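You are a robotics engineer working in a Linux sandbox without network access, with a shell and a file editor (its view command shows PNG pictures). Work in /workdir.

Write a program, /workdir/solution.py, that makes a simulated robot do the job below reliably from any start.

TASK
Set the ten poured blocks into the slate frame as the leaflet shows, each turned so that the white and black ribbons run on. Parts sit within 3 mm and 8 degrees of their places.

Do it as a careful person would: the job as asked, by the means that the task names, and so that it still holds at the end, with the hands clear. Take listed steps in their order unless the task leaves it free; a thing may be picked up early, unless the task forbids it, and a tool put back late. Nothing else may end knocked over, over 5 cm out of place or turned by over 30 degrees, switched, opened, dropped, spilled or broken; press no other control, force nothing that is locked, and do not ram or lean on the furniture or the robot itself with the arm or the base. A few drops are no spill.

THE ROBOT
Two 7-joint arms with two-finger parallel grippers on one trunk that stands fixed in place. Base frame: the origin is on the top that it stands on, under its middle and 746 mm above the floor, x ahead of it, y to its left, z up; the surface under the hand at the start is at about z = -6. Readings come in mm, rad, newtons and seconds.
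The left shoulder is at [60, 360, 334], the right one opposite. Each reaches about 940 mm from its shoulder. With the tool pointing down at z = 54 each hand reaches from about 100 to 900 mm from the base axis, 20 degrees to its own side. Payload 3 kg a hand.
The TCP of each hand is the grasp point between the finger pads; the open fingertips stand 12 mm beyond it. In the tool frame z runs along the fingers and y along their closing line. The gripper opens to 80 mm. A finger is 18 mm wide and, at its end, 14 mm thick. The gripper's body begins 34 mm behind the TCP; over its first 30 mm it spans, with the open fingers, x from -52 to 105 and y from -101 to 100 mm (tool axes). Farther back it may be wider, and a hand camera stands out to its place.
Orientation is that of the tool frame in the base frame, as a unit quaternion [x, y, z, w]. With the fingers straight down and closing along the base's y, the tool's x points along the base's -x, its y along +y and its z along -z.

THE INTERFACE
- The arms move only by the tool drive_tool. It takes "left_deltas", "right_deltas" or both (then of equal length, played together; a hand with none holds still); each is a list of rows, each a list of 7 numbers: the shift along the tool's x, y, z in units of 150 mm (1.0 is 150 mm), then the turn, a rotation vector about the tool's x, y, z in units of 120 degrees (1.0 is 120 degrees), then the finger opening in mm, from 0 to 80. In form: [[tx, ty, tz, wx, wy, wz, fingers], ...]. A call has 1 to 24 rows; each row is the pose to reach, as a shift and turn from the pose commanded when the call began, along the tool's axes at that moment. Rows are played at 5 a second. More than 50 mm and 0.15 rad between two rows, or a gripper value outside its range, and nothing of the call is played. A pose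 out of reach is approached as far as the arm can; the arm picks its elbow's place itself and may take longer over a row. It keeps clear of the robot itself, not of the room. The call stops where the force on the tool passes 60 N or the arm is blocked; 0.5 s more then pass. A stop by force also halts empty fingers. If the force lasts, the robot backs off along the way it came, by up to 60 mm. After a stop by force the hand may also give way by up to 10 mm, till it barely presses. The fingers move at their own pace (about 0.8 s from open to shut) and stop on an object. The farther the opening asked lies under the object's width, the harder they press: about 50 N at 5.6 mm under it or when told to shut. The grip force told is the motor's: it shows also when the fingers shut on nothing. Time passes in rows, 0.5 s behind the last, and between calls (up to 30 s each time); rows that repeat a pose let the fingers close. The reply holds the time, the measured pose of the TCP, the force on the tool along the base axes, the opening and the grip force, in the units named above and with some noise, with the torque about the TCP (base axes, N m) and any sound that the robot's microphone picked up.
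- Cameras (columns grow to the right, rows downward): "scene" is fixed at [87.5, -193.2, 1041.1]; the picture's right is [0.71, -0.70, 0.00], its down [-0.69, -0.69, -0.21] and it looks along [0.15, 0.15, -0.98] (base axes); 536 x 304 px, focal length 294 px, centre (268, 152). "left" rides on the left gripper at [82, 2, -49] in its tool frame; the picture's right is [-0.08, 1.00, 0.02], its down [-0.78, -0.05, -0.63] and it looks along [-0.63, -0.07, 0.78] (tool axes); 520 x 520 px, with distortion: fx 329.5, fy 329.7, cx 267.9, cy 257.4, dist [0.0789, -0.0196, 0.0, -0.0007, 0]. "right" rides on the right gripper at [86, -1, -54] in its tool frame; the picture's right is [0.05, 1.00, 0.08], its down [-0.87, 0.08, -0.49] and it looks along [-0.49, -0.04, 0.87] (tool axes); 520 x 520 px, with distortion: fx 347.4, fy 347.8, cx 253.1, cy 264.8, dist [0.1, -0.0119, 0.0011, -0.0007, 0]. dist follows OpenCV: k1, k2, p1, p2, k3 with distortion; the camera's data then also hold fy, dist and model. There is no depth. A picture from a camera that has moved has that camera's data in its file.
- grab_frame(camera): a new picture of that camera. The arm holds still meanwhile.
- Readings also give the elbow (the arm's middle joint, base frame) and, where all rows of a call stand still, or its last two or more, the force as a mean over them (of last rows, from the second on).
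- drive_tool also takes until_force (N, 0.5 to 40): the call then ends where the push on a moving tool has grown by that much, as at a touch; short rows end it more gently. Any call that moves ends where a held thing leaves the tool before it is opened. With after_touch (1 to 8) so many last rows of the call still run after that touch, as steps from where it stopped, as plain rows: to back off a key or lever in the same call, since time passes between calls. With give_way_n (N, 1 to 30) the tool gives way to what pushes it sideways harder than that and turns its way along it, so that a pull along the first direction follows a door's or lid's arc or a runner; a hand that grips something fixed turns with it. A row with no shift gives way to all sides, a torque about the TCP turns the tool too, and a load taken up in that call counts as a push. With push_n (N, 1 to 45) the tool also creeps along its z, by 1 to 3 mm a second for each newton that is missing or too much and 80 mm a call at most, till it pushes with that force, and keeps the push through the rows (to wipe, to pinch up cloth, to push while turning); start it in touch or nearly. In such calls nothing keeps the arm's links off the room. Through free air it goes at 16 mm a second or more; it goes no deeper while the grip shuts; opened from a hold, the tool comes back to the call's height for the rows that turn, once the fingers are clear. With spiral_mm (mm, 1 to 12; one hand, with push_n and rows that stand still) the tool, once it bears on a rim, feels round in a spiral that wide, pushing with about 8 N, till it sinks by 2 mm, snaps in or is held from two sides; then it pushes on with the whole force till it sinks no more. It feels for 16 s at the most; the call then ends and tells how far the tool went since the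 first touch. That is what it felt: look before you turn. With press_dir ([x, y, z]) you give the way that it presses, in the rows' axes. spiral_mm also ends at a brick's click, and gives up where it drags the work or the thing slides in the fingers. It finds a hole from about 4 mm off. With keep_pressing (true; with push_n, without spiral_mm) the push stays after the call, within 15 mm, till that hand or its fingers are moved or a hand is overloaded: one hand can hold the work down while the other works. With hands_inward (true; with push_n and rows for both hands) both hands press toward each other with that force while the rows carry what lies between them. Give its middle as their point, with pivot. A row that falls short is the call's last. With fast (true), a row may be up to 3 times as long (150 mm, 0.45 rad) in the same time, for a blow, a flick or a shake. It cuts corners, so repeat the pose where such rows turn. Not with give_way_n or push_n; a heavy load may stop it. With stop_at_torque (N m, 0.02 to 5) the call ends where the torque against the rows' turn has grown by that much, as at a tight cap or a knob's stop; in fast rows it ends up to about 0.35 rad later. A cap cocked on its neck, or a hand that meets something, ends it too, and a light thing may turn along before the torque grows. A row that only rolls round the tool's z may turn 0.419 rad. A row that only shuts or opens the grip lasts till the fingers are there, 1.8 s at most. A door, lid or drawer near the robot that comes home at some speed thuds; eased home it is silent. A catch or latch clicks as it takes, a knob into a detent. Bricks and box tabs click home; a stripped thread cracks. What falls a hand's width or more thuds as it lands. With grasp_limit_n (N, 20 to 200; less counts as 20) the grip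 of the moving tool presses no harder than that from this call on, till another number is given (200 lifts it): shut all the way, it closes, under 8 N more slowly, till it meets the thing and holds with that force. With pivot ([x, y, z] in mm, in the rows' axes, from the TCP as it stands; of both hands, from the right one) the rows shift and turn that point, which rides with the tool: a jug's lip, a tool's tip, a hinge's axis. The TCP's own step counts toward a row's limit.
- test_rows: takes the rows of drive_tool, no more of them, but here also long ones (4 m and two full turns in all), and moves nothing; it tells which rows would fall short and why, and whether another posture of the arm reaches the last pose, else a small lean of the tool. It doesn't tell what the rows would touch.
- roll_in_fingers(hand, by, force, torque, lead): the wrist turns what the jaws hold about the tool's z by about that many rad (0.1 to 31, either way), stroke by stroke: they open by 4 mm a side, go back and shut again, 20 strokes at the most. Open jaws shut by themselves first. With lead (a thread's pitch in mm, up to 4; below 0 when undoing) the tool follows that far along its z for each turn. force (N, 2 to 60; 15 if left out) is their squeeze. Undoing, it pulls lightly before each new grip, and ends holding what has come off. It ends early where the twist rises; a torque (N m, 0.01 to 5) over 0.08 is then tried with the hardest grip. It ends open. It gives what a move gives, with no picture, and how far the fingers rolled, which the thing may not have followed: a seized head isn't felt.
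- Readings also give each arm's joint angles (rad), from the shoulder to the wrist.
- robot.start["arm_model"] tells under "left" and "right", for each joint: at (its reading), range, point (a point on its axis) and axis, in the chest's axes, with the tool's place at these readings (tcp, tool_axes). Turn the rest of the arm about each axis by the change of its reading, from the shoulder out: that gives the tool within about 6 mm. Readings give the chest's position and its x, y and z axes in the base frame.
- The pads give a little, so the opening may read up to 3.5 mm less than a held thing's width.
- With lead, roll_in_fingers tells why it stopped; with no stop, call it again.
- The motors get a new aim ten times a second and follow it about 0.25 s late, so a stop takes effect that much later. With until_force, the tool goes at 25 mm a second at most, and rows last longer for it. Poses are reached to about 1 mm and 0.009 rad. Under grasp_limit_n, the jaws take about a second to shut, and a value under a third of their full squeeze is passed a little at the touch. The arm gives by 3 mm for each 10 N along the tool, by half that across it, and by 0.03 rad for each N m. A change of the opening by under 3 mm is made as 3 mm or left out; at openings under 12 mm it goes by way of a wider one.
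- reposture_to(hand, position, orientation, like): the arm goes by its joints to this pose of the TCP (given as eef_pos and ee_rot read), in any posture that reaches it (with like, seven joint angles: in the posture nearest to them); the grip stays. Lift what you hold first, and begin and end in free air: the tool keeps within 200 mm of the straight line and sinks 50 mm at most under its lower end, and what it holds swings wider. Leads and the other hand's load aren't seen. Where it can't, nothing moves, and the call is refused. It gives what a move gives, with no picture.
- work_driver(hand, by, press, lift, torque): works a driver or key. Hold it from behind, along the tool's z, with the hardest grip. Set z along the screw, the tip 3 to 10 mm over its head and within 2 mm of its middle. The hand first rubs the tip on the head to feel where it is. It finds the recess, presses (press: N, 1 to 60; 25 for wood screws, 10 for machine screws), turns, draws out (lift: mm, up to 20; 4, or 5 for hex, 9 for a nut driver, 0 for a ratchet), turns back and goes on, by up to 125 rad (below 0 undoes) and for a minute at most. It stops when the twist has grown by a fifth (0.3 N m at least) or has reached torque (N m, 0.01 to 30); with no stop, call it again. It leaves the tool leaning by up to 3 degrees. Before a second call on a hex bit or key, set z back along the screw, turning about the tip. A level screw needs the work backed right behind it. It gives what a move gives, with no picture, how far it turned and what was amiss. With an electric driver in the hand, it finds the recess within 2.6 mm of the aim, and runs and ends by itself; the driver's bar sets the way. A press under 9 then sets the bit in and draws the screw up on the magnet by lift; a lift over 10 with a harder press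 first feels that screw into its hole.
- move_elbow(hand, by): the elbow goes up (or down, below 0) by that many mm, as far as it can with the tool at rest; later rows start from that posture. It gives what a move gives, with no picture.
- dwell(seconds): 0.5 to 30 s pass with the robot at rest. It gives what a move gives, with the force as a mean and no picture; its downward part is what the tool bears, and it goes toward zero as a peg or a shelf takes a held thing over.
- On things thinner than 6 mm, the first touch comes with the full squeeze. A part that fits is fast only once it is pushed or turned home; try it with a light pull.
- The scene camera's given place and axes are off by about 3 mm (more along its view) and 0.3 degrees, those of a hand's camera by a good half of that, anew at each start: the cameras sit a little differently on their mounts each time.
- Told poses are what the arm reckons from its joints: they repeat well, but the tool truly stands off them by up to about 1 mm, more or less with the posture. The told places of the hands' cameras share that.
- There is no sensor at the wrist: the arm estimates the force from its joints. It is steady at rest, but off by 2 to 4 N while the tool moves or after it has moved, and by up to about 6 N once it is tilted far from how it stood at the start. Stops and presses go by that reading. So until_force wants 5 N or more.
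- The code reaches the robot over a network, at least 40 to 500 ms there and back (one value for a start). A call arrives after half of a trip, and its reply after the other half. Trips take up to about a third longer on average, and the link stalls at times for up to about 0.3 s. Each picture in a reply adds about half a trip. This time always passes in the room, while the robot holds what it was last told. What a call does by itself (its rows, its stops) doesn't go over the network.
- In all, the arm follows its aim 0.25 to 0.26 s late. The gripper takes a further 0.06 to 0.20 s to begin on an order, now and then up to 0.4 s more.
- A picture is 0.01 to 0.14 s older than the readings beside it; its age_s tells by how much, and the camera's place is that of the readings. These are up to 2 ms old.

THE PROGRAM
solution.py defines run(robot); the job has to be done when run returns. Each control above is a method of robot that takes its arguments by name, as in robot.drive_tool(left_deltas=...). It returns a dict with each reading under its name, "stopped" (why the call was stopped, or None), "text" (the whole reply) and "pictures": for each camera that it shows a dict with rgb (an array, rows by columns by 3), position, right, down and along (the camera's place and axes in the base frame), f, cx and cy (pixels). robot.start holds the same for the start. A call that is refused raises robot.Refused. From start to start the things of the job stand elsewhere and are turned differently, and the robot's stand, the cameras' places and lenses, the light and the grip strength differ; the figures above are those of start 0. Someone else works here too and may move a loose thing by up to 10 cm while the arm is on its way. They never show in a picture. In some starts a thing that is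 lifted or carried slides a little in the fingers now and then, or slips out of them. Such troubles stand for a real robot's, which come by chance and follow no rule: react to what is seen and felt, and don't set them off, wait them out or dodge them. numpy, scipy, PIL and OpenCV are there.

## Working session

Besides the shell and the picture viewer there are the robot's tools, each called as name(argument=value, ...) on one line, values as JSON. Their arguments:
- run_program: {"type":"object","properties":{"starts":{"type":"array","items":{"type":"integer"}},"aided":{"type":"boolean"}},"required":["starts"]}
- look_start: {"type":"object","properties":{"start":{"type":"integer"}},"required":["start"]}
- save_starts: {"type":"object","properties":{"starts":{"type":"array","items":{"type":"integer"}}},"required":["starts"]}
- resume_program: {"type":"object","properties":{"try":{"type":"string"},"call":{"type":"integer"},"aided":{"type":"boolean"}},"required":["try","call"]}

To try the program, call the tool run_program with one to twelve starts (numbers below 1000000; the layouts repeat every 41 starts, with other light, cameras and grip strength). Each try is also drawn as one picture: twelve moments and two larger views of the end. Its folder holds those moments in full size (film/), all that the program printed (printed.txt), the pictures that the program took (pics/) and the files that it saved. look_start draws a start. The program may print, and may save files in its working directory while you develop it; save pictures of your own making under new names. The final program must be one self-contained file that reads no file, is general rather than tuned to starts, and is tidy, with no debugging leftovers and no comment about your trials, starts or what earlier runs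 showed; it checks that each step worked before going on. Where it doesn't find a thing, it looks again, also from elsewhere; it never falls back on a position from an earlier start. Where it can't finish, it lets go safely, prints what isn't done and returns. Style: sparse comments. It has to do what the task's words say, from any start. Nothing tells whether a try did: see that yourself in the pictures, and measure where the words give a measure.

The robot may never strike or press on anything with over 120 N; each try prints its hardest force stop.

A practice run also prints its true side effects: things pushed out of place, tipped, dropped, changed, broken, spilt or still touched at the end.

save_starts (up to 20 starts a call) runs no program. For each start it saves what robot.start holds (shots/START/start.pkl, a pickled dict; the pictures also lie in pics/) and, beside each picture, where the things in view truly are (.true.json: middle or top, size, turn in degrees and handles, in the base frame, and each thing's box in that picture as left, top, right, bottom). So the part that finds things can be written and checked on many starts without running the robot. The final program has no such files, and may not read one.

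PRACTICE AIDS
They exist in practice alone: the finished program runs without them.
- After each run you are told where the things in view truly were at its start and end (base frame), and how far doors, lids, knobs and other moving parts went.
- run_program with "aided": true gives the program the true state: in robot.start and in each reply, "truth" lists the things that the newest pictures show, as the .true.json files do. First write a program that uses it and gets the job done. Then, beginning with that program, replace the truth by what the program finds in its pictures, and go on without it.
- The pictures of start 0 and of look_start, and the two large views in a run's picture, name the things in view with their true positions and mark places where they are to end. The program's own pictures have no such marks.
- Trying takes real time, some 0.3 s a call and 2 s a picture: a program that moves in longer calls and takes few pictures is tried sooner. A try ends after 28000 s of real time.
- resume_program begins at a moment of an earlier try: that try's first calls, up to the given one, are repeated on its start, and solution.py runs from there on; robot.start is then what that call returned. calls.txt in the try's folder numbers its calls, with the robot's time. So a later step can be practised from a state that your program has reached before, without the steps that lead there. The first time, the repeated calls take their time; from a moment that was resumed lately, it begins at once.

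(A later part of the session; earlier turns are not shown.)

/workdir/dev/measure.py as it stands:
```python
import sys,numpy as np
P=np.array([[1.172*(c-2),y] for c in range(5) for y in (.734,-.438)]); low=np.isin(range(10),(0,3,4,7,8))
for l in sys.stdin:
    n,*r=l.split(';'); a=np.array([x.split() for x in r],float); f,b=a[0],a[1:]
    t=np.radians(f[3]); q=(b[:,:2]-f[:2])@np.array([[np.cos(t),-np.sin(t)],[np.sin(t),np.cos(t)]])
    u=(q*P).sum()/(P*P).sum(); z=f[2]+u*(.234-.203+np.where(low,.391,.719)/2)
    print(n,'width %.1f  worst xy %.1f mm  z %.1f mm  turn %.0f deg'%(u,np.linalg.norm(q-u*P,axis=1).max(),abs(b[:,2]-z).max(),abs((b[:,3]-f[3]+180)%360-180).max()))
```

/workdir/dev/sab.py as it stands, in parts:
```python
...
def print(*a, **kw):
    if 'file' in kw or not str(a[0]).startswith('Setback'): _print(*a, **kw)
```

View /workdir/view/ends.png

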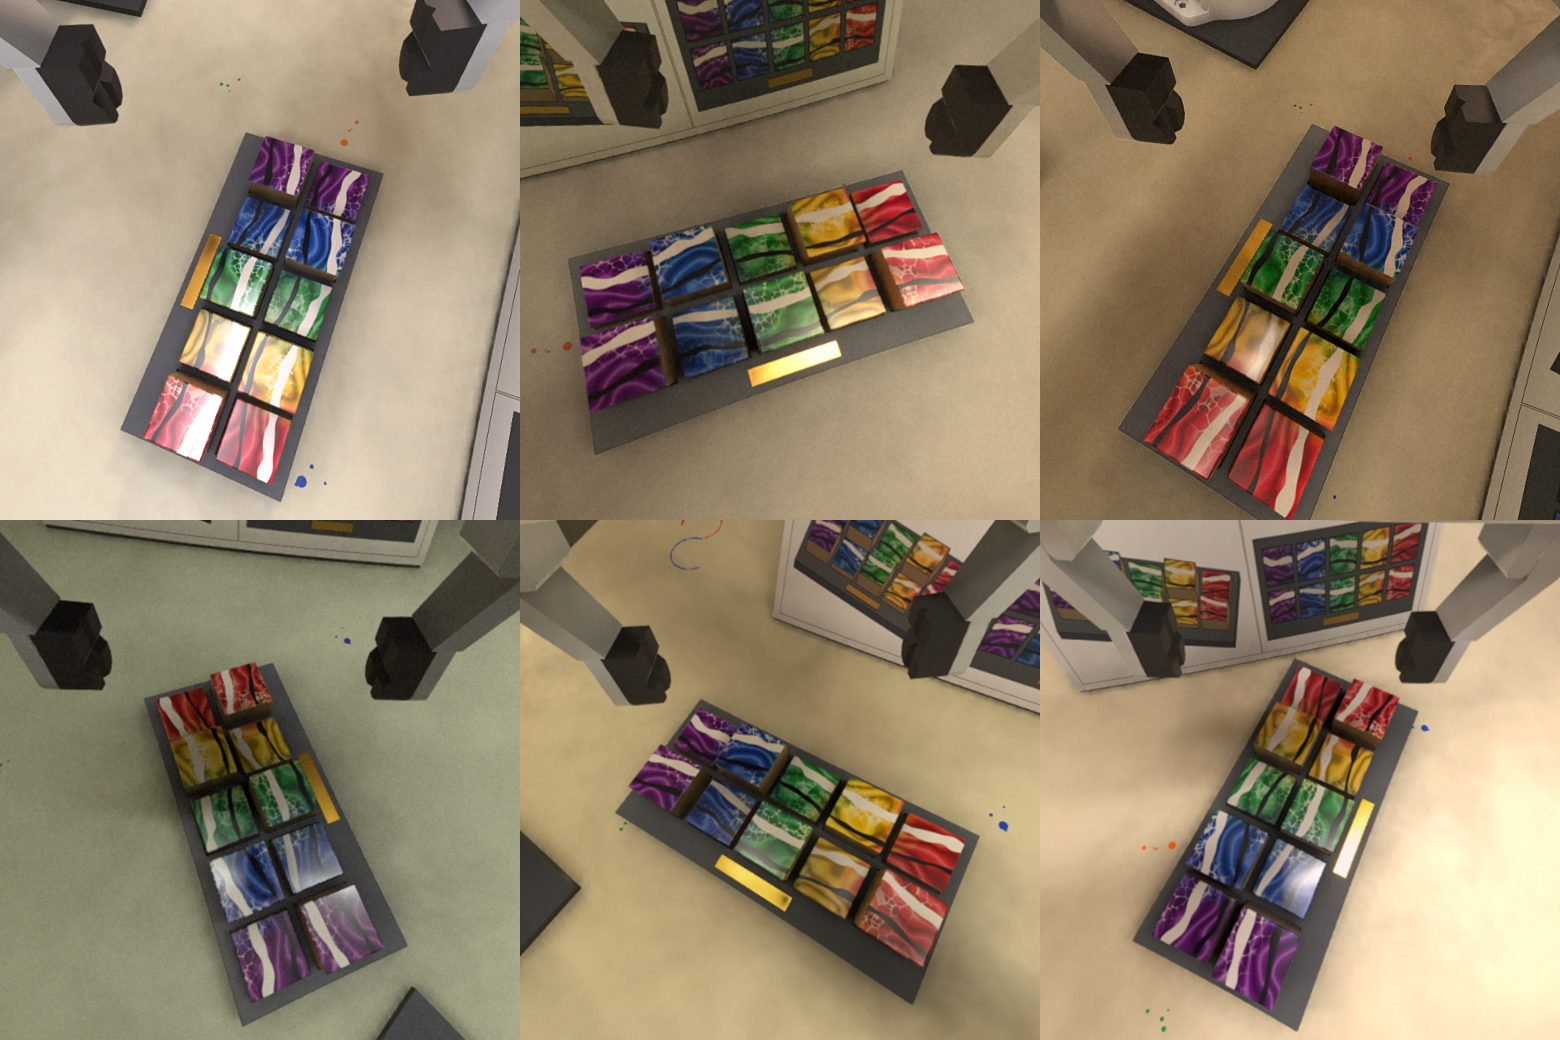

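run_program(starts=[821,825,829,833,837,840,841,843,844,846,848,860], aided=false)

```text
start 821: the program ran to its end; ended at 879 s after 530 calls; force stops 0; side effects: none; picture: runs/045_start821/film.png
truly, at the start (base frame, mm): slate frame middle [316.0, 31.0, -1.0], turned -92.0 degrees; low purple block middle [104.0, -243.0, -1.0], turned -137.0 degrees; tall purple block middle [191.0, -230.0, 6.0], turned -164.0 degrees; tall blue block middle [206.0, -395.0, 6.0], turned 44.0 degrees; low blue block middle [304.0, 367.0, -1.0], turned 11.0 degrees; low green block middle [394.0, -236.0, -1.0], turned 7.0 degrees; tall green block middle [193.0, 138.0, 6.0], turned -57.0 degrees; tall yellow block middle [355.0, 273.0, 6.0], turned 129.0 degrees; low yellow block middle [51.0, 216.0, -1.0], turned -153.0 degrees; low red block middle [186.0, -33.0, -1.0], turned 86.0 degrees; tall red block middle [93.0, 31.0, 6.0], turned -124.0 degrees; leaflet middle [573.0, 37.0, 131.0], turned -84.0 degrees
truly, at the end (base frame, mm): slate frame middle [316.0, 31.0, -1.0], turned -92.0 degrees; low purple block middle [352.0, 134.0, 10.0], turned -92.0 degrees; tall purple block middle [300.0, 136.0, 17.0], turned -92.0 degrees; tall blue block middle [350.0, 83.0, 17.0], turned -92.0 degrees; low blue block middle [298.0, 84.0, 10.0], turned -93.0 degrees; low green block middle [348.0, 30.0, 10.0], turned -92.0 degrees; tall green block middle [297.0, 31.0, 17.0], turned -92.0 degrees; tall yellow block middle [346.0, -22.0, 17.0], turned -92.0 degrees; low yellow block middle [295.0, -20.0, 10.0], turned -92.0 degrees; low red block middle [344.0, -73.0, 10.0], turned -92.0 degrees; tall red block middle [293.0, -72.0, 17.0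], turned -92.0 degrees
Setback: the left hand fell short: stopped in row 5 (left hand): the held thing left the tool; the commanded pose is now the measured one
Setback: the low purple block was not caught
Setback: the left hand fell short: stopped in row 5 (left hand): the held thing left the tool; the commanded pose is now the measured one
Setback: the left hand fell short: stopped in row 5 (left hand): the held thing left the tool; the commanded pose is now the measured one
Setback: the right hand fell short: stopped in row 1 (right hand): the held thing left the tool; the commanded pose is now the measured one
All ten blocks sit in the frame as the leaflet shows.

start 825: the program ran to its end; ended at 465 s after 328 calls; force stops 0; side effects: none; picture: runs/045_start825/film.png
truly, at the start (base frame, mm): slate frame middle [354.0, 60.0, 5.0], turned -84.0 degrees; low purple block middle [294.0, 248.0, 5.0], turned -94.0 degrees; tall purple block middle [450.0, -252.0, 12.0], turned 95.0 degrees; tall blue block middle [206.0, 50.0, 12.0], turned -144.0 degrees; low blue block middle [351.0, -244.0, 5.0], turned 33.0 degrees; low green block middle [195.0, 266.0, 5.0], turned 86.0 degrees; tall green block middle [232.0, 481.0, 12.0], turned 97.0 degrees; tall yellow block middle [448.0, 270.0, 12.0], turned 74.0 degrees; low yellow block middle [250.0, -45.0, 5.0], turned 72.0 degrees; low red block middle [455.0, 154.0, 5.0], turned 11.0 degrees; tall red block middle [334.0, -175.0, 12.0], turned -71.0 degrees; leaflet middle [650.0, 81.0, 137.0], turned -84.0 degrees
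truly, at the end (base frame, mm): slate frame middle [354.0, 60.0, 5.0], turned -84.0 degrees; low purple block middle [375.0, 169.0, 15.0], turned -83.0 degrees; tall purple block middle [323.0, 163.0, 23.0], turned -85.0 degrees; tall blue block middle [382.0, 116.0, 23.0], turned -84.0 degrees; low blue block middle [329.0, 111.0, 15.0], turned -84.0 degrees; low green block middle [387.0, 64.0, 15.0], turned -84.0 degrees; tall green block middle [335.0, 58.0, 23.0], turned -83.0 degrees; tall yellow block middle [393.0, 12.0, 23.0], turned -84.0 degrees; low yellow block middle [341.0, 5.0, 15.0], turned -83.0 degrees; low red block middle [399.0, -40.0, 15.0], turned -84.0 degrees; tall red block middle [346.0, -46.0, 23.0], turned -83.0 degrees
All ten blocks sit in the frame as the leaflet shows.

start 829: the program ran to its end; ended at 362 s after 249 calls; force stops 0; side effects: none; picture: runs/045_start829/film.png
truly, at the start (base frame, mm): slate frame middle [438.0, -83.0, 6.0], turned 86.0 degrees; low purple block middle [418.0, 152.0, 6.0], turned 133.0 degrees; tall purple block middle [252.0, -332.0, 14.0], turned 6.0 degrees; tall blue block middle [292.0, 193.0, 14.0], turned -4.0 degrees; low blue block middle [454.0, 283.0, 6.0], turned -152.0 degrees; low green block middle [401.0, -356.0, 6.0], turned -29.0 degrees; tall green block middle [480.0, -287.0, 14.0], turned -76.0 degrees; tall yellow block middle [307.0, 458.0, 14.0], turned -1.0 degrees; low yellow block middle [175.0, 103.0, 6.0], turned 65.0 degrees; low red block middle [260.0, -59.0, 6.0], turned 178.0 degrees; tall red block middle [251.0, -218.0, 14.0], turned -5.0 degrees; leaflet middle [660.0, 10.0, 139.0], turned -88.0 degrees
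truly, at the end (base frame, mm): slate frame middle [439.0, -83.0, 6.0], turned 86.0 degrees; low purple block middle [395.0, -197.0, 18.0], turned 86.0 degrees; tall purple block middle [452.0, -200.0, 26.0], turned 86.0 degrees; tall blue block middle [399.0, -140.0, 26.0], turned 86.0 degrees; low blue block middle [456.0, -143.0, 18.0], turned 86.0 degrees; low green block middle [402.0, -80.0, 18.0], turned 86.0 degrees; tall green block middle [460.0, -85.0, 26.0], turned 86.0 degrees; tall yellow block middle [406.0, -23.0, 26.0], turned 86.0 degrees; low yellow block middle [463.0, -27.0, 18.0], turned 86.0 degrees; low red block middle [410.0, 35.0, 18.0], turned 87.0 degrees; tall red block middle [468.0, 31.0, 26.0], turned 85.0 degrees
All ten blocks sit in the frame as the leaflet shows.

start 833: the program ran to its end; ended at 373 s after 259 calls; force stops 0; side effects: none; picture: runs/045_start833/film.png
truly, at the start (base frame, mm): slate frame middle [390.0, 2.0, 8.0], turned -88.0 degrees; low purple block middle [310.0, 284.0, 8.0], turned -118.0 degrees; tall purple block middle [506.0, -67.0, 15.0], turned 56.0 degrees; tall blue block middle [291.0, -239.0, 15.0], turned -108.0 degrees; low blue block middle [202.0, 40.0, 8.0], turned -86.0 degrees; low green block middle [518.0, -241.0, 8.0], turned 177.0 degrees; tall green block middle [241.0, 199.0, 15.0], turned -18.0 degrees; tall yellow block middle [449.0, 232.0, 15.0], turned -93.0 degrees; low yellow block middle [251.0, 344.0, 8.0], turned -105.0 degrees; low red block middle [435.0, -195.0, 8.0], turned -28.0 degrees; tall red block middle [142.0, -189.0, 15.0], turned -15.0 degrees; leaflet middle [672.0, 81.0, 123.0], turned -89.0 degrees
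truly, at the end (base frame, mm): slate frame middle [390.0, 2.0, 8.0], turned -88.0 degrees; low purple block middle [419.0, 106.0, 18.0], turned -89.0 degrees; tall purple block middle [368.0, 105.0, 25.0], turned -88.0 degrees; tall blue block middle [420.0, 54.0, 25.0], turned -88.0 degrees; low blue block middle [370.0, 53.0, 18.0], turned -88.0 degrees; low green block middle [422.0, 3.0, 18.0], turned -89.0 degrees; tall green block middle [370.0, 2.0, 25.0], turned -88.0 degrees; tall yellow block middle [424.0, -49.0, 25.0], turned -88.0 degrees; low yellow block middle [372.0, -51.0, 18.0], turned -88.0 degrees; low red block middle [426.0, -101.0, 18.0], turned -88.0 degrees; tall red block middle [374.0, -103.0, 25.0], turned -88.0 degrees
Setback: the left hand fell short: out of reach
All ten blocks sit in the frame as the leaflet shows.

start 837: the program ran to its end; ended at 460 s after 264 calls; force stops 0; side effects: none; picture: runs/045_start837/film.png
truly, at the start (base frame, mm): slate frame middle [296.0, 62.0, 4.0], turned 58.0 degrees; low purple block middle [98.0, -127.0, 3.0], turned 4.0 degrees; tall purple block middle [578.0, 336.0, 11.0], turned -31.0 degrees; tall blue block middle [410.0, -17.0, 11.0], turned 149.0 degrees; low blue block middle [453.0, 440.0, 3.0], turned 54.0 degrees; low green block middle [742.0, 236.0, 3.0], turned 145.0 degrees; tall green block middle [523.0, 273.0, 11.0], turned -116.0 degrees; tall yellow block middle [134.0, 139.0, 11.0], turned -53.0 degrees; low yellow block middle [269.0, -152.0, 3.0], turned -100.0 degrees; low red block middle [568.0, 104.0, 3.0], turned -27.0 degrees; tall red block middle [463.0, 213.0, 11.0], turned -101.0 degrees; leaflet middle [569.0, -109.0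, 122.0], turned -135.0 degrees
truly, at the end (base frame, mm): slate frame middle [297.0, 63.0, 4.0], turned 58.0 degrees; low purple block middle [211.0, -10.0, 14.0], turned 57.0 degrees; tall purple block middle [257.0, -38.0, 21.0], turned 58.0 degrees; tall blue block middle [240.0, 36.0, 21.0], turned 58.0 degrees; low blue block middle [285.0, 7.0, 14.0], turned 58.0 degrees; low green block middle [269.0, 80.0, 14.0], turned 58.0 degrees; tall green block middle [314.0, 52.0, 21.0], turned 58.0 degrees; tall yellow block middle [297.0, 125.0, 21.0], turned 58.0 degrees; low yellow block middle [342.0, 97.0, 14.0], turned 58.0 degrees; low red block middle [325.0, 170.0, 14.0], turned 58.0 degrees; tall red block middle [370.0, 143.0, 21.0], turned 58.0 degrees
Setback: the right hand fell short: stopped in row 15 (right hand): the arm was blocked; the commanded pose is now the measured one
All ten blocks sit in the frame as the leaflet shows.

start 840: the program ran to its end; ended at 378 s after 252 calls; force stops 0; side effects: none; picture: runs/045_start840/film.png
truly, at the start (base frame, mm): slate frame middle [379.0, 74.0, 1.0], turned 136.0 degrees; low purple block middle [439.0, -134.0, 0.0], turned -5.0 degrees; tall purple block middle [464.0, -204.0, 7.0], turned -125.0 degrees; tall blue block middle [261.0, -228.0, 7.0], turned -3.0 degrees; low blue block middle [254.0, -128.0, 0.0], turned -97.0 degrees; low green block middle [475.0, 271.0, 0.0], turned -153.0 degrees; tall green block middle [144.0, 6.0, 7.0], turned -1.0 degrees; tall yellow block middle [403.0, 546.0, 7.0], turned 141.0 degrees; low yellow block middle [194.0, 169.0, 0.0], turned -24.0 degrees; low red block middle [458.0, 480.0, 0.0], turned -120.0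 degrees; tall red block middle [287.0, 240.0, 7.0], turned -106.0 degrees; leaflet middle [664.0, 90.0, 125.0], turned -92.0 degrees
truly, at the end (base frame, mm): slate frame middle [379.0, 75.0, 1.0], turned 136.0 degrees; low purple block middle [431.0, -19.0, 11.0], turned 136.0 degrees; tall purple block middle [466.0, 18.0, 18.0], turned 136.0 degrees; tall blue block middle [394.0, 16.0, 18.0], turned 136.0 degrees; low blue block middle [430.0, 53.0, 11.0], turned 136.0 degrees; low green block middle [357.0, 52.0, 11.0], turned 136.0 degrees; tall green block middle [392.0, 88.0, 18.0], turned 136.0 degrees; tall yellow block middle [320.0, 87.0, 18.0], turned 136.0 degrees; low yellow block middle [356.0, 124.0, 11.0], turned 136.0 degrees; low red block middle [284.0, 122.0, 11.0], turned 136.0 degrees; tall red block middle [319.0, 158.0, 18.0], turned 137.0 degrees
All ten blocks sit in the frame as the leaflet shows.

start 841: the program ran to its end; ended at 417 s after 302 calls; force stops 0; side effects: none; picture: runs/045_start841/film.png
truly, at the start (base frame, mm): slate frame middle [387.0, 263.0, 3.0], turned 144.0 degrees; low purple block middle [521.0, 452.0, 3.0], turned 10.0 degrees; tall purple block middle [497.0, 92.0, 10.0], turned -140.0 degrees; tall blue block middle [148.0, 21.0, 10.0], turned -27.0 degrees; low blue block middle [252.0, 91.0, 3.0], turned -152.0 degrees; low green block middle [279.0, -129.0, 3.0], turned 109.0 degrees; tall green block middle [364.0, -30.0, 10.0], turned -105.0 degrees; tall yellow block middle [676.0, 230.0, 10.0], turned -169.0 degrees; low yellow block middle [681.0, 435.0, 3.0], turned 163.0 degrees; low red block middle [618.0, 338.0, 3.0], turned -41.0 degrees; tall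 red block middle [801.0, 307.0, 10.0], turned 152.0 degrees; leaflet middle [574.0, -96.0, 117.0], turned -141.0 degrees
truly, at the end (base frame, mm): slate frame middle [388.0, 263.0, 3.0], turned 144.0 degrees; low purple block middle [458.0, 168.0, 14.0], turned 144.0 degrees; tall purple block middle [490.0, 214.0, 22.0], turned 144.0 degrees; tall blue block middle [413.0, 201.0, 22.0], turned 144.0 degrees; low blue block middle [445.0, 247.0, 14.0], turned 144.0 degrees; low green block middle [367.0, 234.0, 14.0], turned 144.0 degrees; tall green block middle [400.0, 280.0, 22.0], turned 143.0 degrees; tall yellow block middle [322.0, 267.0, 22.0], turned 144.0 degrees; low yellow block middle [355.0, 312.0, 14.0], turned 144.0 degrees; low red block middle [276.0, 300.0, 14.0], turned 145.0 degrees; tall red block middle [310.0, 346.0, 22.0], turned 144.0 degrees
Setback: the left hand fell short: out of reach
All ten blocks sit in the frame as the leaflet shows.

start 843: the program ran to its end; ended at 465 s after 273 calls; force stops 0; side effects: none; picture: runs/045_start843/film.png
truly, at the start (base frame, mm): slate frame middle [378.0, -11.0, 2.0], turned -166.0 degrees; low purple block middle [314.0, -345.0, 2.0], turned 155.0 degrees; tall purple block middle [250.0, -254.0, 9.0], turned -35.0 degrees; tall blue block middle [277.0, 200.0, 9.0], turned -32.0 degrees; low blue block middle [362.0, 122.0, 2.0], turned -29.0 degrees; low green block middle [385.0, 204.0, 2.0], turned 35.0 degrees; tall green block middle [172.0, -61.0, 9.0], turned 115.0 degrees; tall yellow block middle [495.0, 310.0, 9.0], turned -85.0 degrees; low yellow block middle [373.0, -203.0, 2.0], turned 80.0 degrees; low red block middle [613.0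, -319.0, 2.0], turned 29.0 degrees; tall red block middle [449.0, -191.0, 9.0], turned 127.0 degrees; leaflet middle [677.0, -48.0, 117.0], turned -88.0 degrees
truly, at the end (base frame, mm): slate frame middle [378.0, -11.0, 2.0], turned -166.0 degrees; low purple block middle [484.0, -17.0, 12.0], turned -166.0 degrees; tall purple block middle [472.0, 33.0, 19.0], turned -166.0 degrees; tall blue block middle [434.0, -29.0, 19.0], turned -166.0 degrees; low blue block middle [423.0, 19.0, 12.0], turned -166.0 degrees; low green block middle [386.0, -42.0, 12.0], turned -166.0 degrees; tall green block middle [374.0, 8.0, 19.0], turned -166.0 degrees; tall yellow block middle [337.0, -54.0, 19.0], turned -166.0 degrees; low yellow block middle [325.0, -4.0, 12.0], turned -167.0 degrees; low red block middle [287.0, -66.0, 12.0], turned -166.0 degrees; tall red block middle [276.0, -16.0, 19.0], turned -166.0 degrees
Setback: the tall blue block was not caught
All ten blocks sit in the frame as the leaflet shows.

start 844: the program ran to its end; ended at 471 s after 315 calls; force stops 0; side effects: none; picture: runs/045_start844/film.png
truly, at the start (base frame, mm): slate frame middle [238.0, -71.0, 6.0], turned 177.0 degrees; low purple block middle [325.0, 64.0, 6.0], turned 134.0 degrees; tall purple block middle [438.0, 153.0, 13.0], turned 171.0 degrees; tall blue block middle [292.0, -207.0, 13.0], turned -48.0 degrees; low blue block middle [495.0, 227.0, 6.0], turned 146.0 degrees; low green block middle [180.0, 173.0, 6.0], turned 123.0 degrees; tall green block middle [199.0, -190.0, 13.0], turned -51.0 degrees; tall yellow block middle [321.0, -378.0, 13.0], turned 33.0 degrees; low yellow block middle [184.0, -273.0, 6.0], turned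 88.0 degrees; low red block middle [347.0, -266.0, 6.0], turned -132.0 degrees; tall red block middle [277.0, 310.0, 13.0], turned -162.0 degrees; leaflet middle [599.0, -158.0, 126.0], turned -93.0 degrees
truly, at the end (base frame, mm): slate frame middle [240.0, -71.0, 6.0], turned 177.0 degrees; low purple block middle [342.0, -107.0, 16.0], turned 178.0 degrees; tall purple block middle [343.0, -56.0, 23.0], turned 177.0 degrees; tall blue block middle [290.0, -106.0, 23.0], turned 177.0 degrees; low blue block middle [292.0, -54.0, 16.0], turned 178.0 degrees; low green block middle [239.0, -103.0, 16.0], turned 178.0 degrees; tall green block middle [242.0, -52.0, 23.0], turned 178.0 degrees; tall yellow block middle [188.0, -101.0, 23.0], turned 178.0 degrees; low yellow block middle [190.0, -49.0, 16.0], turned 177.0 degrees; low red block middle [137.0, -98.0, 16.0], turned 178.0 degrees; tall red block middle [139.0, -47.0, 23.0], turned 178.0 degrees
All ten blocks sit in the frame as the leaflet shows.

start 846: the program ran to its end; ended at 611 s after 338 calls; force stops 0; side effects: none; picture: runs/045_start846/film.png
truly, at the start (base frame, mm): slate frame middle [320.0, 47.0, 3.0], turned -86.0 degrees; low purple block middle [158.0, 128.0, 3.0], turned -85.0 degrees; tall purple block middle [61.0, 212.0, 10.0], turned -68.0 degrees; tall blue block middle [189.0, -123.0, 10.0], turned -81.0 degrees; low blue block middle [139.0, -26.0, 3.0], turned 129.0 degrees; low green block middle [295.0, -399.0, 3.0], turned -53.0 degrees; tall green block middle [453.0, 252.0, 10.0], turned -180.0 degrees; tall yellow block middle [322.0, -309.0, 10.0], turned 156.0 degrees; low yellow block middle [292.0, 278.0, 3.0], turned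 -145.0 degrees; low red block middle [436.0, -61.0, 3.0], turned -35.0 degrees; tall red block middle [73.0, -195.0, 10.0], turned -87.0 degrees; leaflet middle [588.0, -30.0, 125.0], turned -92.0 degrees
truly, at the end (base frame, mm): slate frame middle [320.0, 47.0, 3.0], turned -86.0 degrees; low purple block middle [345.0, 149.0, 13.0], turned -86.0 degrees; tall purple block middle [296.0, 146.0, 20.0], turned -87.0 degrees; tall blue block middle [348.0, 100.0, 20.0], turned -86.0 degrees; low blue block middle [298.0, 96.0, 13.0], turned -86.0 degrees; low green block middle [351.0, 50.0, 13.0], turned -87.0 degrees; tall green block middle [301.0, 46.0, 20.0], turned -86.0 degrees; tall yellow block middle [354.0, -1.0, 20.0], turned -87.0 degrees; low yellow block middle [304.0, -4.0, 13.0], turned -86.0 degrees; low red block middle [357.0, -51.0, 13.0], turned -87.0 degrees; tall red block middle [308.0, -53.0, 20.0], turned -87.0 degrees
Setback: the left hand fell short: stopped in row 5 (left hand): the held thing left the tool; the commanded pose is now the measured one
All ten blocks sit in the frame as the leaflet shows.

start 848: the program ran to its end; ended at 390 s after 265 calls; force stops 0; side effects: none; picture: runs/045_start848/film.png
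truly, at the start (base frame, mm): slate frame middle [399.0, 9.0, 4.0], turned -88.0 degrees; low purple block middle [478.0, 270.0, 3.0], turned 66.0 degrees; tall purple block middle [137.0, 115.0, 11.0], turned -28.0 degrees; tall blue block middle [211.0, -36.0, 11.0], turned 84.0 degrees; low blue block middle [232.0, -336.0, 3.0], turned -19.0 degrees; low green block middle [520.0, 86.0, 3.0], turned -14.0 degrees; tall green block middle [282.0, 235.0, 11.0], turned 92.0 degrees; tall yellow block middle [458.0, -224.0, 11.0], turned -172.0 degrees; low yellow block middle [558.0, -266.0, 3.0], turned -154.0 degrees; low red block middle [241.0, 142.0, 3.0], turned -55.0 degrees; tall red block middle [327.0, -250.0, 11.0], turned -178.0 degrees; leaflet middle [675.0, 77.0, 132.0], turned -85.0 degrees
truly, at the end (base frame, mm): slate frame middle [399.0, 9.0, 4.0], turned -88.0 degrees; low purple block middle [432.0, 126.0, 15.0], turned -88.0 degrees; tall purple block middle [374.0, 124.0, 23.0], turned -88.0 degrees; tall blue block middle [434.0, 69.0, 23.0], turned -88.0 degrees; low blue block middle [376.0, 66.0, 15.0], turned -88.0 degrees; low green block middle [435.0, 10.0, 15.0], turned -88.0 degrees; tall green block middle [378.0, 9.0, 23.0], turned -88.0 degrees; tall yellow block middle [437.0, -48.0, 23.0], turned -89.0 degrees; low yellow block middle [380.0, -49.0, 15.0], turned -88.0 degrees; low red block middle [439.0, -106.0, 15.0], turned -88.0 degrees; tall red block middle [382.0, -108.0, 23.0], turned -88.0 degrees
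Setback: the tall green block was not caught
All ten blocks sit in the frame as the leaflet shows.

start 860: the program ran to its end; ended at 396 s after 278 calls; force stops 0; side effects: none; picture: runs/045_start860/film.png
truly, at the start (base frame, mm): slate frame middle [343.0, -41.0, 4.0], turned -91.0 degrees; low purple block middle [459.0, -42.0, 4.0], turned 9.0 degrees; tall purple block middle [203.0, -207.0, 11.0], turned -100.0 degrees; tall blue block middle [262.0, -265.0, 11.0], turned -11.0 degrees; low blue block middle [378.0, 183.0, 4.0], turned -65.0 degrees; low green block middle [162.0, 11.0, 4.0], turned 9.0 degrees; tall green block middle [573.0, 220.0, 11.0], turned 55.0 degrees; tall yellow block middle [122.0, -79.0, 11.0], turned 25.0 degrees; low yellow block middle [203.0, -101.0, 4.0], turned -111.0 degrees; low red block middle [226.0, -386.0, 4.0], turned -177.0 degrees; tall red block middle [227.0, 268.0, 11.0], turned 37.0 degrees; leaflet middle [616.0, -139.0, 138.0], turned -95.0 degrees
truly, at the end (base frame, mm): slate frame middle [343.0, -41.0, 4.0], turned -91.0 degrees; low purple block middle [377.0, 58.0, 14.0], turned -91.0 degrees; tall purple block middle [327.0, 60.0, 21.0], turned -91.0 degrees; tall blue block middle [375.0, 8.0, 21.0], turned -92.0 degrees; low blue block middle [326.0, 10.0, 14.0], turned -91.0 degrees; low green block middle [374.0, -42.0, 14.0], turned -92.0 degrees; tall green block middle [324.0, -40.0, 21.0], turned -91.0 degrees; tall yellow block middle [373.0, -92.0, 21.0], turned -91.0 degrees; low yellow block middle [322.0, -91.0, 14.0], turned -91.0 degrees; low red block middle [371.0, -143.0, 14.0], turned -91.0 degrees; tall red block middle [322.0, -141.0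, 21.0], turned -92.0 degrees
All ten blocks sit in the frame as the leaflet shows.
```

```bash
cd /workdir; python dev/measure.py <<'E'
821;316 31 -1 -92;352 134 10 -92;300 136 17 -92;350 83 17 -92;298 84 10 -93;348 30 10 -92;297 31 17 -92;346 -22 17 -92;295 -20 10 -92;344 -73 10 -92;293 -72 17 -92
825;354 60 5 -84;375 169 15 -83;323 163 23 -85;382 116 23 -84;329 111 15 -84;387 64 15 -84;335 58 23 -83;393 12 23 -84;341 5 15 -83;399 -40 15 -84;346 -46 23 -83
829;439 -83 6 86;395 -197 18 86;452 -200 26 86;399 -140 26 86;456 -143 18 86;402 -80 18 86;460 -85 26 86;406 -23 26 86;463 -27 18 86;410 35 18 87;468 31 26 85
833;390 2 8 -88;419 106 18 -89;368 105 25 -88;420 54 25 -88;370 53 18 -88;422 3 18 -89;370 2 25 -88;424 -49 25 -88;372 -51 18 -88;426 -101 18 -88;374 -103 25 -88
837;297 63 4 58;211 -10 14 57;257 -38 21 58;240 36 21 58;285 7 14 58;269 80 14 58;314 52 21 58;297 125 21 58;342 97 14 58;325 170 14 58;370 143 21 58
840;379 75 1 136;431 -19 11 136;466 18 18 136;394 16 18 136;430 53 11 136;357 52 11 136;392 88 18 136;320 87 18 136;356 124 11 136;284 122 11 136;319 158 18 137
841;388 263 3 144;458 168 14 144;490 214 22 144;413 201 22 144;445 247 14 144;367 234 14 144;400 280 22 143;322 267 22 144;355 312 14 144;276 300 14 145;310 346 22 144
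843;378 -11 2 -166;484 -17 12 -166;472 33 19 -166;434 -29 19 -166;423 19 12 -166;386 -42 12 -166;374 8 19 -166;337 -54 19 -166;325 -4 12 -167;287 -66 12 -166;276 -16 19 -166
844;240 -71 6 177;342 -107 16 178;343 -56 23 177;290 -106 23 177;292 -54 16 178;239 -103 16 178;242 -52 23 178;188 -101 23 178;190 -49 16 177;137 -98 16 178;139 -47 23 178
846;320 47 3 -86;345 149 13 -86;296 146 20 -87;348 100 20 -86;298 96 13 -86;351 50 13 -87;301 46 20 -86;354 -1 20 -87;304 -4 13 -86;357 -51 13 -87;308 -53 20 -87
848;399 9 4 -88;432 126 15 -88;374 124 23 -88;434 69 23 -88;376 66 15 -88;435 10 15 -88;378 9 23 -88;437 -48 23 -89;380 -49 15 -88;439 -106 15 -88;382 -108 23 -88
860;343 -41 4 -91;377 58 14 -91;327 60 21 -91;375 8 21 -92;326 10 14 -91;374 -42 14 -92;324 -40 21 -91;373 -92 21 -91;322 -91 14 -91;371 -143 14 -91;322 -141 21 -92
E
awk '{printf "%s:%s:%s ", $1,$2,substr($4,1,4)} NR%12==0{print ""}' runs/045_start837/calls.txt
```

```text
821 width 44.3  worst xy 1.3 mm  z 1.0 mm  turn 1 deg
825 width 44.9  worst xy 1.8 mm  z 0.5 mm  turn 1 deg
829 width 49.5  worst xy 1.7 mm  z 0.8 mm  turn 1 deg
833 width 44.2  worst xy 1.2 mm  z 0.3 mm  turn 1 deg
837 width 45.4  worst xy 1.3 mm  z 0.7 mm  turn 1 deg
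840 width 43.5  worst xy 1.4 mm  z 0.2 mm  turn 1 deg
841 width 47.8  worst xy 1.0 mm  z 0.3 mm  turn 1 deg
843 width 43.1  worst xy 1.3 mm  z 0.2 mm  turn 1 deg
844 width 43.7  worst xy 2.0 mm  z 0.1 mm  turn 1 deg
846 width 42.7  worst xy 1.7 mm  z 0.3 mm  turn 1 deg
848 width 49.5  worst xy 1.1 mm  z 0.3 mm  turn 1 deg
860 width 42.8  worst xy 2.0 mm  z 0.3 mm  turn 1 deg
1:1.5:driv 2:3.0:driv 3:3.3:test 4:5.6:driv 5:6.0:test 6:8.8:driv 7:9.1:grab 8:9.7:grab 9:12.1:repo 10:13.7:repo 11:14.1:grab 12:14.6:grab 
13:17.4:test 14:21.3:driv 15:21.7:grab 16:22.3:test 17:25.0:driv 18:25.4:grab 19:26.1:test 20:29.3:driv 21:29.7:grab 22:30.3:test 23:32.5:driv 24:32.8:grab 
25:36.0:repo 26:36.5:test 27:39.9:driv 28:40.2:grab 29:40.8:test 30:43.5:driv 31:43.9:grab 32:44.5:test 33:47.8:driv 34:48.2:grab 35:48.8:test 36:50.8:driv 
37:51.2:grab 38:53.5:test 39:58.0:driv 40:58.4:grab 41:65.7:repo 42:66.2:test 43:70.0:driv 44:70.5:grab 45:72.2:driv 46:74.2:driv 47:76.5:driv 48:78.3:driv 
49:78.7:test 50:82.0:driv 51:82.3:grab 52:84.2:driv 53:85.3:driv 54:86.4:driv 55:88.3:driv 56:89.8:driv 57:91.2:driv 58:91.6:grab 59:95.1:repo 60:95.6:test 
61:99.7:driv 62:100.1:grab 63:101.9:driv 64:103.8:driv 65:105.5:driv 66:107.4:driv 67:107.8:test 68:111.5:driv 69:115.0:driv 70:115.4:grab 71:117.3:driv 72:118.4:driv 
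73:119.5:driv 74:121.4:driv 75:122.8:driv 76:124.4:driv 77:124.8:grab 78:125.9:test 79:130.2:driv 80:134.3:driv 81:137.6:repo 82:140.7:repo 83:142.2:test 84:146.0:driv 
85:146.4:grab 86:148.1:driv 87:150.0:driv 88:151.7:driv 89:153.5:driv 90:153.9:test 91:157.2:driv 92:157.6:grab 93:159.4:driv 94:160.4:driv 95:161.5:driv 96:163.3:driv 
97:164.8:driv 98:166.3:driv 99:166.7:grab 100:170.4:repo 101:171.9:test 102:175.1:driv 103:175.5:grab 104:177.2:driv 105:179.1:driv 106:180.8:driv 107:182.8:driv 108:183.2:test 
109:186.6:driv 110:186.9:grab 111:188.8:driv 112:189.9:driv 113:191.0:driv 114:192.9:driv 115:194.3:driv 116:195.8:driv 117:196.2:grab 118:199.9:repo 119:201.2:test 120:205.1:driv 
121:205.4:grab 122:207.2:driv 123:209.0:driv 124:211.0:driv 125:212.9:driv 126:213.3:test 127:216.0:driv 128:216.3:grab 129:218.1:driv 130:219.3:driv 131:220.4:driv 132:222.2:driv 
133:223.7:driv 134:225.2:driv 135:225.6:grab 136:229.0:repo 137:229.6:test 138:233.4:driv 139:233.8:grab 140:237.2:repo 141:237.6:test 142:240.3:driv 143:240.6:grab 144:241.5:test 
145:243.6:driv 146:244.0:grab 147:245.1:test 148:249.0:driv 149:249.4:grab 150:254.8:repo 151:255.3:test 152:259.4:driv 153:259.8:grab 154:261.5:driv 155:263.4:driv 156:265.1:driv 
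157:267.0:driv 158:267.4:test 159:272.6:driv 160:273.0:grab 161:274.8:driv 162:275.9:driv 163:277.0:driv 164:279.3:driv 165:280.9:driv 166:282.4:driv 167:282.8:grab 168:286.6:repo 
169:289.5:repo 170:290.0:test 171:294.2:driv 172:294.8:grab 173:296.5:driv 174:298.3:driv 175:300.3:driv 176:302.2:driv 177:302.6:test 178:306.5:driv 179:306.8:grab 180:308.6:driv 
181:309.6:driv 182:310.7:driv 183:312.6:driv 184:314.2:driv 185:315.7:driv 186:316.1:grab 187:319.7:repo 188:320.3:test 189:325.6:driv 190:326.0:grab 191:327.8:driv 192:329.8:driv 
193:332.5:driv 194:334.4:driv 195:334.8:test 196:338.1:driv 197:341.4:driv 198:341.8:grab 199:343.5:driv 200:343.9:grab 201:345.7:driv 202:347.2:driv 203:348.3:driv 204:349.4:driv 
205:351.8:driv 206:353.3:driv 207:354.7:driv 208:355.1:grab 209:358.7:repo 210:361.7:repo 211:362.2:test 212:365.9:driv 213:366.3:grab 214:368.1:driv 215:369.9:driv 216:371.6:driv 
217:373.5:driv 218:374.0:test 219:378.4:driv 220:382.9:driv 221:383.3:grab 222:385.1:driv 223:385.4:grab 224:387.3:driv 225:388.8:driv 226:389.9:driv 227:391.0:driv 228:392.8:driv 
229:394.4:driv 230:395.9:driv 231:397.4:driv 232:397.7:grab 233:398.9:test 234:402.7:driv 235:405.8:repo 236:408.8:repo 237:409.1:grab 238:409.7:grab 239:413.6:test 240:417.2:driv 
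241:417.6:grab 242:419.3:driv 243:421.2:driv 244:423.4:driv 245:425.3:driv 246:425.6:test 247:431.2:driv 248:431.6:grab 249:433.4:driv 250:434.5:driv 251:435.6:driv 252:437.7:driv 
253:439.2:driv 254:440.6:driv 255:441.0:grab 256:444.6:repo 257:447.4:repo 258:447.8:test 259:451.2:driv 260:451.5:grab 261:453.1:test 262:455.8:driv 263:456.2:grab 264:460.0:repo 
```

```bash
cd /workdir && cmp solution.py dev/final_044.py && cat > solution.py <<'E'
def run(robot):
    print(robot.start["text"])
    raise SystemExit("probe")
E
```

```text
(no output)
```

resume_program(try="045_start837", call=234)

```text
start 837: the program crashed; ended at 403 s after 0 calls; force stops 0; side effects: none; picture: runs/046_start837/film.png
truly, at the start (base frame, mm): slate frame middle [296.0, 62.0, 4.0], turned 58.0 degrees; low purple block middle [98.0, -127.0, 3.0], turned 4.0 degrees; tall purple block middle [578.0, 336.0, 11.0], turned -31.0 degrees; tall blue block middle [410.0, -17.0, 11.0], turned 149.0 degrees; low blue block middle [453.0, 440.0, 3.0], turned 54.0 degrees; low green block middle [742.0, 236.0, 3.0], turned 145.0 degrees; tall green block middle [523.0, 273.0, 11.0], turned -116.0 degrees; tall yellow block middle [134.0, 139.0, 11.0], turned -53.0 degrees; low yellow block middle [269.0, -152.0, 3.0], turned -100.0 degrees; low red block middle [568.0, 104.0, 3.0], turned -27.0 degrees; tall red block middle [463.0, 213.0, 11.0], turned -101.0 degrees; leaflet middle [569.0, -109.0, 122.0], turned -135.0 degrees
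truly, at the end (base frame, mm): slate frame middle [297.0, 63.0, 4.0], turned 58.0 degrees; low purple block middle [211.0, -10.0, 14.0], turned 57.0 degrees; tall purple block middle [578.0, 336.0, 11.0], turned -31.0 degrees; tall blue block middle [240.0, 36.0, 21.0], turned 58.0 degrees; low blue block middle [285.0, 7.0, 14.0], turned 58.0 degrees; low green block middle [269.0, 80.0, 14.0], turned 58.0 degrees; tall green block middle [314.0, 52.0, 21.0], turned 58.0 degrees; tall yellow block middle [297.0, 125.0, 21.0], turned 58.0 degrees; low yellow block middle [342.0, 97.0, 14.0], turned 58.0 degrees; low red block middle [325.0, 170.0, 14.0], turned 58.0 degrees; tall red block middle [370.0, 143.0, 21.0], turned 58.0 degrees; leaflet middle [569.0, -109.0, 122.0], turned -135.0 degrees
t: 402.7
left_eef_pos: [341.8, 257.4, 522.1]
left_ee_rot: [0.136, 0.967, 0.044, -0.212]
left_contact_force: [-0.5, -1.3, 0.9]
left_moment: [0.23, -0.03, -0.19]
left_opening: 79.6
left_finger_force: 0.1
left_joint angles: [0.326, -0.482, 0.016, 2.019, 0.007, 2.04, 0.061]
left_elbow: [-9.9, 381.9, 652.2]
right_eef_pos: [283.3, -90.5, 287.7]
right_ee_rot: [0.935, -0.34, 0.098, 0.035]
right_contact_force: [3.8, -0.6, -0.3]
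right_moment: [0.1, 0.61, -0.04]
right_opening: 52.8
right_finger_force: 0.0
right_joint angles: [-1.422, 0.723, 2.431, 2.693, -0.7, 1.204, -0.967]
right_elbow: [137.0, -512.0, 612.2]
right joints allow a turn about the tool's z of: [3.142, -2.967]
the right forearm leant on something, up to 22 N
chest position: [-0.1, -0.1, 334.0]
chest axes: [[1.0, 0.0, 0.0001], [0.0, 1.0, -0.0003], [-0.0001, 0.0003, 1.0]]
stops so far: 1
stopped in row 15 (right hand): the arm was blocked; the commanded pose is now the measured one
probe
```

```bash
cd /workdir && cp dev/final_044.py solution.py && cmp solution.py runs/045_start860/solution.py && echo restored; ls runs/046_start837
```

```text
restored
calls.txt
film
film.png
printed.txt
solution.py
```

View /workdir/runs/046_start837/film.png

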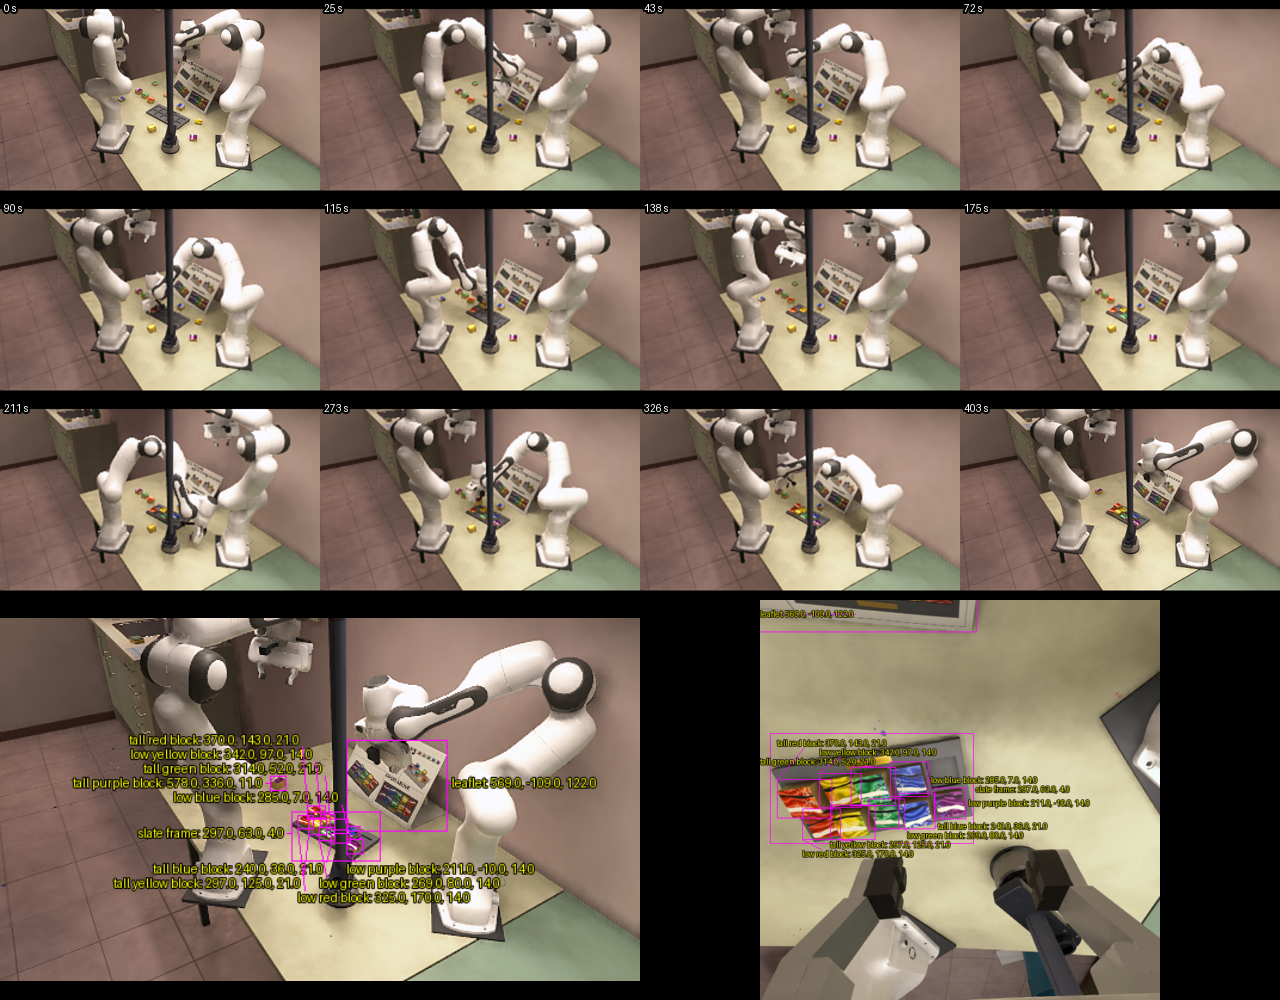

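```bash
cd /workdir && grep -H "leant" runs/*/all.txt | sed -E 's/ t: .*(the [a-z]+ [a-z ]+leant[^;]*).*/ \1/' | cut -c1-200; cat > solution.py <<'E'
def run(robot):
    print(robot.start["text"])
    raise SystemExit("probe")
E
cat dev/plan2.py | head -40; cat dev/kin.py | head -40; ls shots | tr '\n' ' '
```

```text
import sys,time; sys.path.insert(0,'/workdir/dev')
from util import *
import plan_test
exec(open('/workdir/src/a_head.py').read()+open('/workdir/src/b_motion.py').read()+'\nclass Eyes:\n  def __init__(s,*a): pass\n'+open('/workdir/src/d_job.py').read())
class R: pass
def job_of(s):
    r=R(); r.start=load(s); J=Job(r); S0=plan_test.scene_of(truth(s)); vars(J.scene).update(vars(S0)); S=J.scene; m=J.mover
    for h in HANDS:
        arm=m.arms[h]
        q=[q for o in (0.35,0,-0.4,-0.8,-1.1) if J.planner.is_roomy(h,q:=np.r_[o*np.sign(arm.base[1]),PARKED])][0]
        t,a,_,_=arm.forward(q[None]); m.state[h+'_joint angles']=q; m.state[h+'_eef_pos']=t[0]; m.state[h+'_ee_rot']=Rotation.from_matrix(a[0]).as_quat()
    x,y,yaw,width=S.leaflet
    J.on_table=[[0,0],*(p[:2] for p in S.blocks.values()),*([x,y]+side*width*turn(yaw)[:2,0] for side in (-.5,.5))]
    return J
if __name__=='__main__':
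  for s in map(int,sys.argv[1:]):
    J=job_of(s); S=J.scene; t0=time.time(); out=f'{s}:'
    for k in STEPS[0]+STEPS[1]:
        if k not in S.blocks: continue
        o=J.direct(k)
        if o: out+=f' {k}:{o[0].cost:.0f}'+(f'/{o[0].grip.lean}' if o[0].grip.lean else '')
        else:
            o=next(J.relays(k),None)
            out+=f' {k}:R{o.cost:.0f}({o.hand[0]},{o.grip.lean},{o.grip.shift})' if o else f' {k}:NONE'
        S.blocks[k]=S.seat(k)
    print(out,'%.0fs'%(time.time()-t0),flush=True)
import pickle, numpy as np
from scipy.spatial.transform import Rotation as Rot
am,log=pickle.load(open('/workdir/runs/005_start0/log.pkl','rb'))
def fk(h,q):
    m=am[h]; R=np.eye(3); t=np.array([0,0,334.]); ax=[];pt=[]
    for a,p,d in zip(np.array(m['axis']),np.array(m['point']),np.array(q)-m['at']):
        ax.append(R@a); pt.append(R@p+t)
        Q=Rot.from_rotvec(a*d).as_matrix(); t=t+R@(p-Q@p); R=R@Q
    P=R@m['tcp']+t; ax=np.array(ax)
    return P,R@np.array(m['tool_axes']).T,np.vstack([np.cross(ax,P-np.array(pt)).T,ax.T])
if __name__=='__main__':
  for h,q0,(p0,R0),(p1,R1),q1,(pm,Rm),n in log:
    P,R,_=fk(h,q1)
    q=np.array(q0); w=Rot.from_matrix(R0.T@Rm).as_rotvec()
    for t in np.linspace(0,1,60):
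        for _ in range(2):
            Pq,Rq,J=fk(h,q); e=np.r_[p0+(pm-p0)*t-Pq,Rot.from_matrix(R0@Rot.from_rotvec(w*t).as_matrix()@Rq.T).as_rotvec()]
            q=q+np.linalg.pinv(J)@e
    print(np.round(P-pm,1),np.round(q-q1,2),np.round(np.array(q1)-q0,2))
0 1 10 11 116 12 13 14 15 16 17 18 19 2 20 21 22 23 24 25 26 27 28 29 3 30 31 32 33 34 35 36 37 38 39 4 42 5 6 7 75 8 83 9 
```

resume_program(try="045_start837", call=231)

```text
start 837: the program crashed; ended at 398 s after 0 calls; force stops 0; side effects: none; picture: runs/047_start837/film.png
truly, at the start (base frame, mm): slate frame middle [296.0, 62.0, 4.0], turned 58.0 degrees; low purple block middle [98.0, -127.0, 3.0], turned 4.0 degrees; tall purple block middle [578.0, 336.0, 11.0], turned -31.0 degrees; tall blue block middle [410.0, -17.0, 11.0], turned 149.0 degrees; low blue block middle [453.0, 440.0, 3.0], turned 54.0 degrees; low green block middle [742.0, 236.0, 3.0], turned 145.0 degrees; tall green block middle [523.0, 273.0, 11.0], turned -116.0 degrees; tall yellow block middle [134.0, 139.0, 11.0], turned -53.0 degrees; low yellow block middle [269.0, -152.0, 3.0], turned -100.0 degrees; low red block middle [568.0, 104.0, 3.0], turned -27.0 degrees; tall red block middle [463.0, 213.0, 11.0], turned -101.0 degrees; leaflet middle [569.0, -109.0, 122.0], turned -135.0 degrees
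truly, at the end (base frame, mm): slate frame middle [297.0, 63.0, 4.0], turned 58.0 degrees; low purple block middle [211.0, -10.0, 14.0], turned 57.0 degrees; tall purple block middle [578.0, 336.0, 11.0], turned -31.0 degrees; tall blue block middle [240.0, 36.0, 21.0], turned 58.0 degrees; low blue block middle [285.0, 7.0, 14.0], turned 58.0 degrees; low green block middle [269.0, 80.0, 14.0], turned 58.0 degrees; tall green block middle [314.0, 52.0, 21.0], turned 58.0 degrees; tall yellow block middle [297.0, 125.0, 21.0], turned 58.0 degrees; low yellow block middle [342.0, 97.0, 14.0], turned 58.0 degrees; low red block middle [325.0, 170.0, 14.0], turned 58.0 degrees; tall red block middle [370.0, 143.0, 21.0], turned 58.0 degrees; leaflet middle [569.0, -109.0, 122.0], turned -135.0 degrees
t: 397.4
left_eef_pos: [341.8, 257.3, 522.1]
left_ee_rot: [0.136, 0.967, 0.044, -0.213]
left_contact_force: [-0.7, -1.3, 0.4]
left_moment: [0.22, -0.01, -0.23]
left_opening: 79.6
left_finger_force: 0.1
left_joint angles: [0.326, -0.48, 0.016, 2.019, 0.007, 2.04, 0.061]
left_elbow: [-9.9, 381.9, 652.2]
right_eef_pos: [240.2, 35.7, 91.8]
right_ee_rot: [0.877, 0.481, 0.002, 0.0]
right_contact_force: [3.4, 0.6, 1.3]
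right_moment: [-0.11, 0.54, -0.21]
right_opening: 52.8
right_finger_force: 0.0
right_joint angles: [-0.175, 0.562, 1.175, 2.532, -1.007, 0.623, -2.3]
right_elbow: [266.0, -319.0, 584.2]
right joints allow a turn about the tool's z of: [4.887, -1.396]
chest position: [-0.1, -0.2, 334.0]
chest axes: [[1.0, 0.0, 0.0], [0.0, 1.0, 0.0], [0.0, 0.0, 1.0]]
probe
```

```bash
cd /workdir && cp dev/final_044.py solution.py
```

```text
(no output)
```

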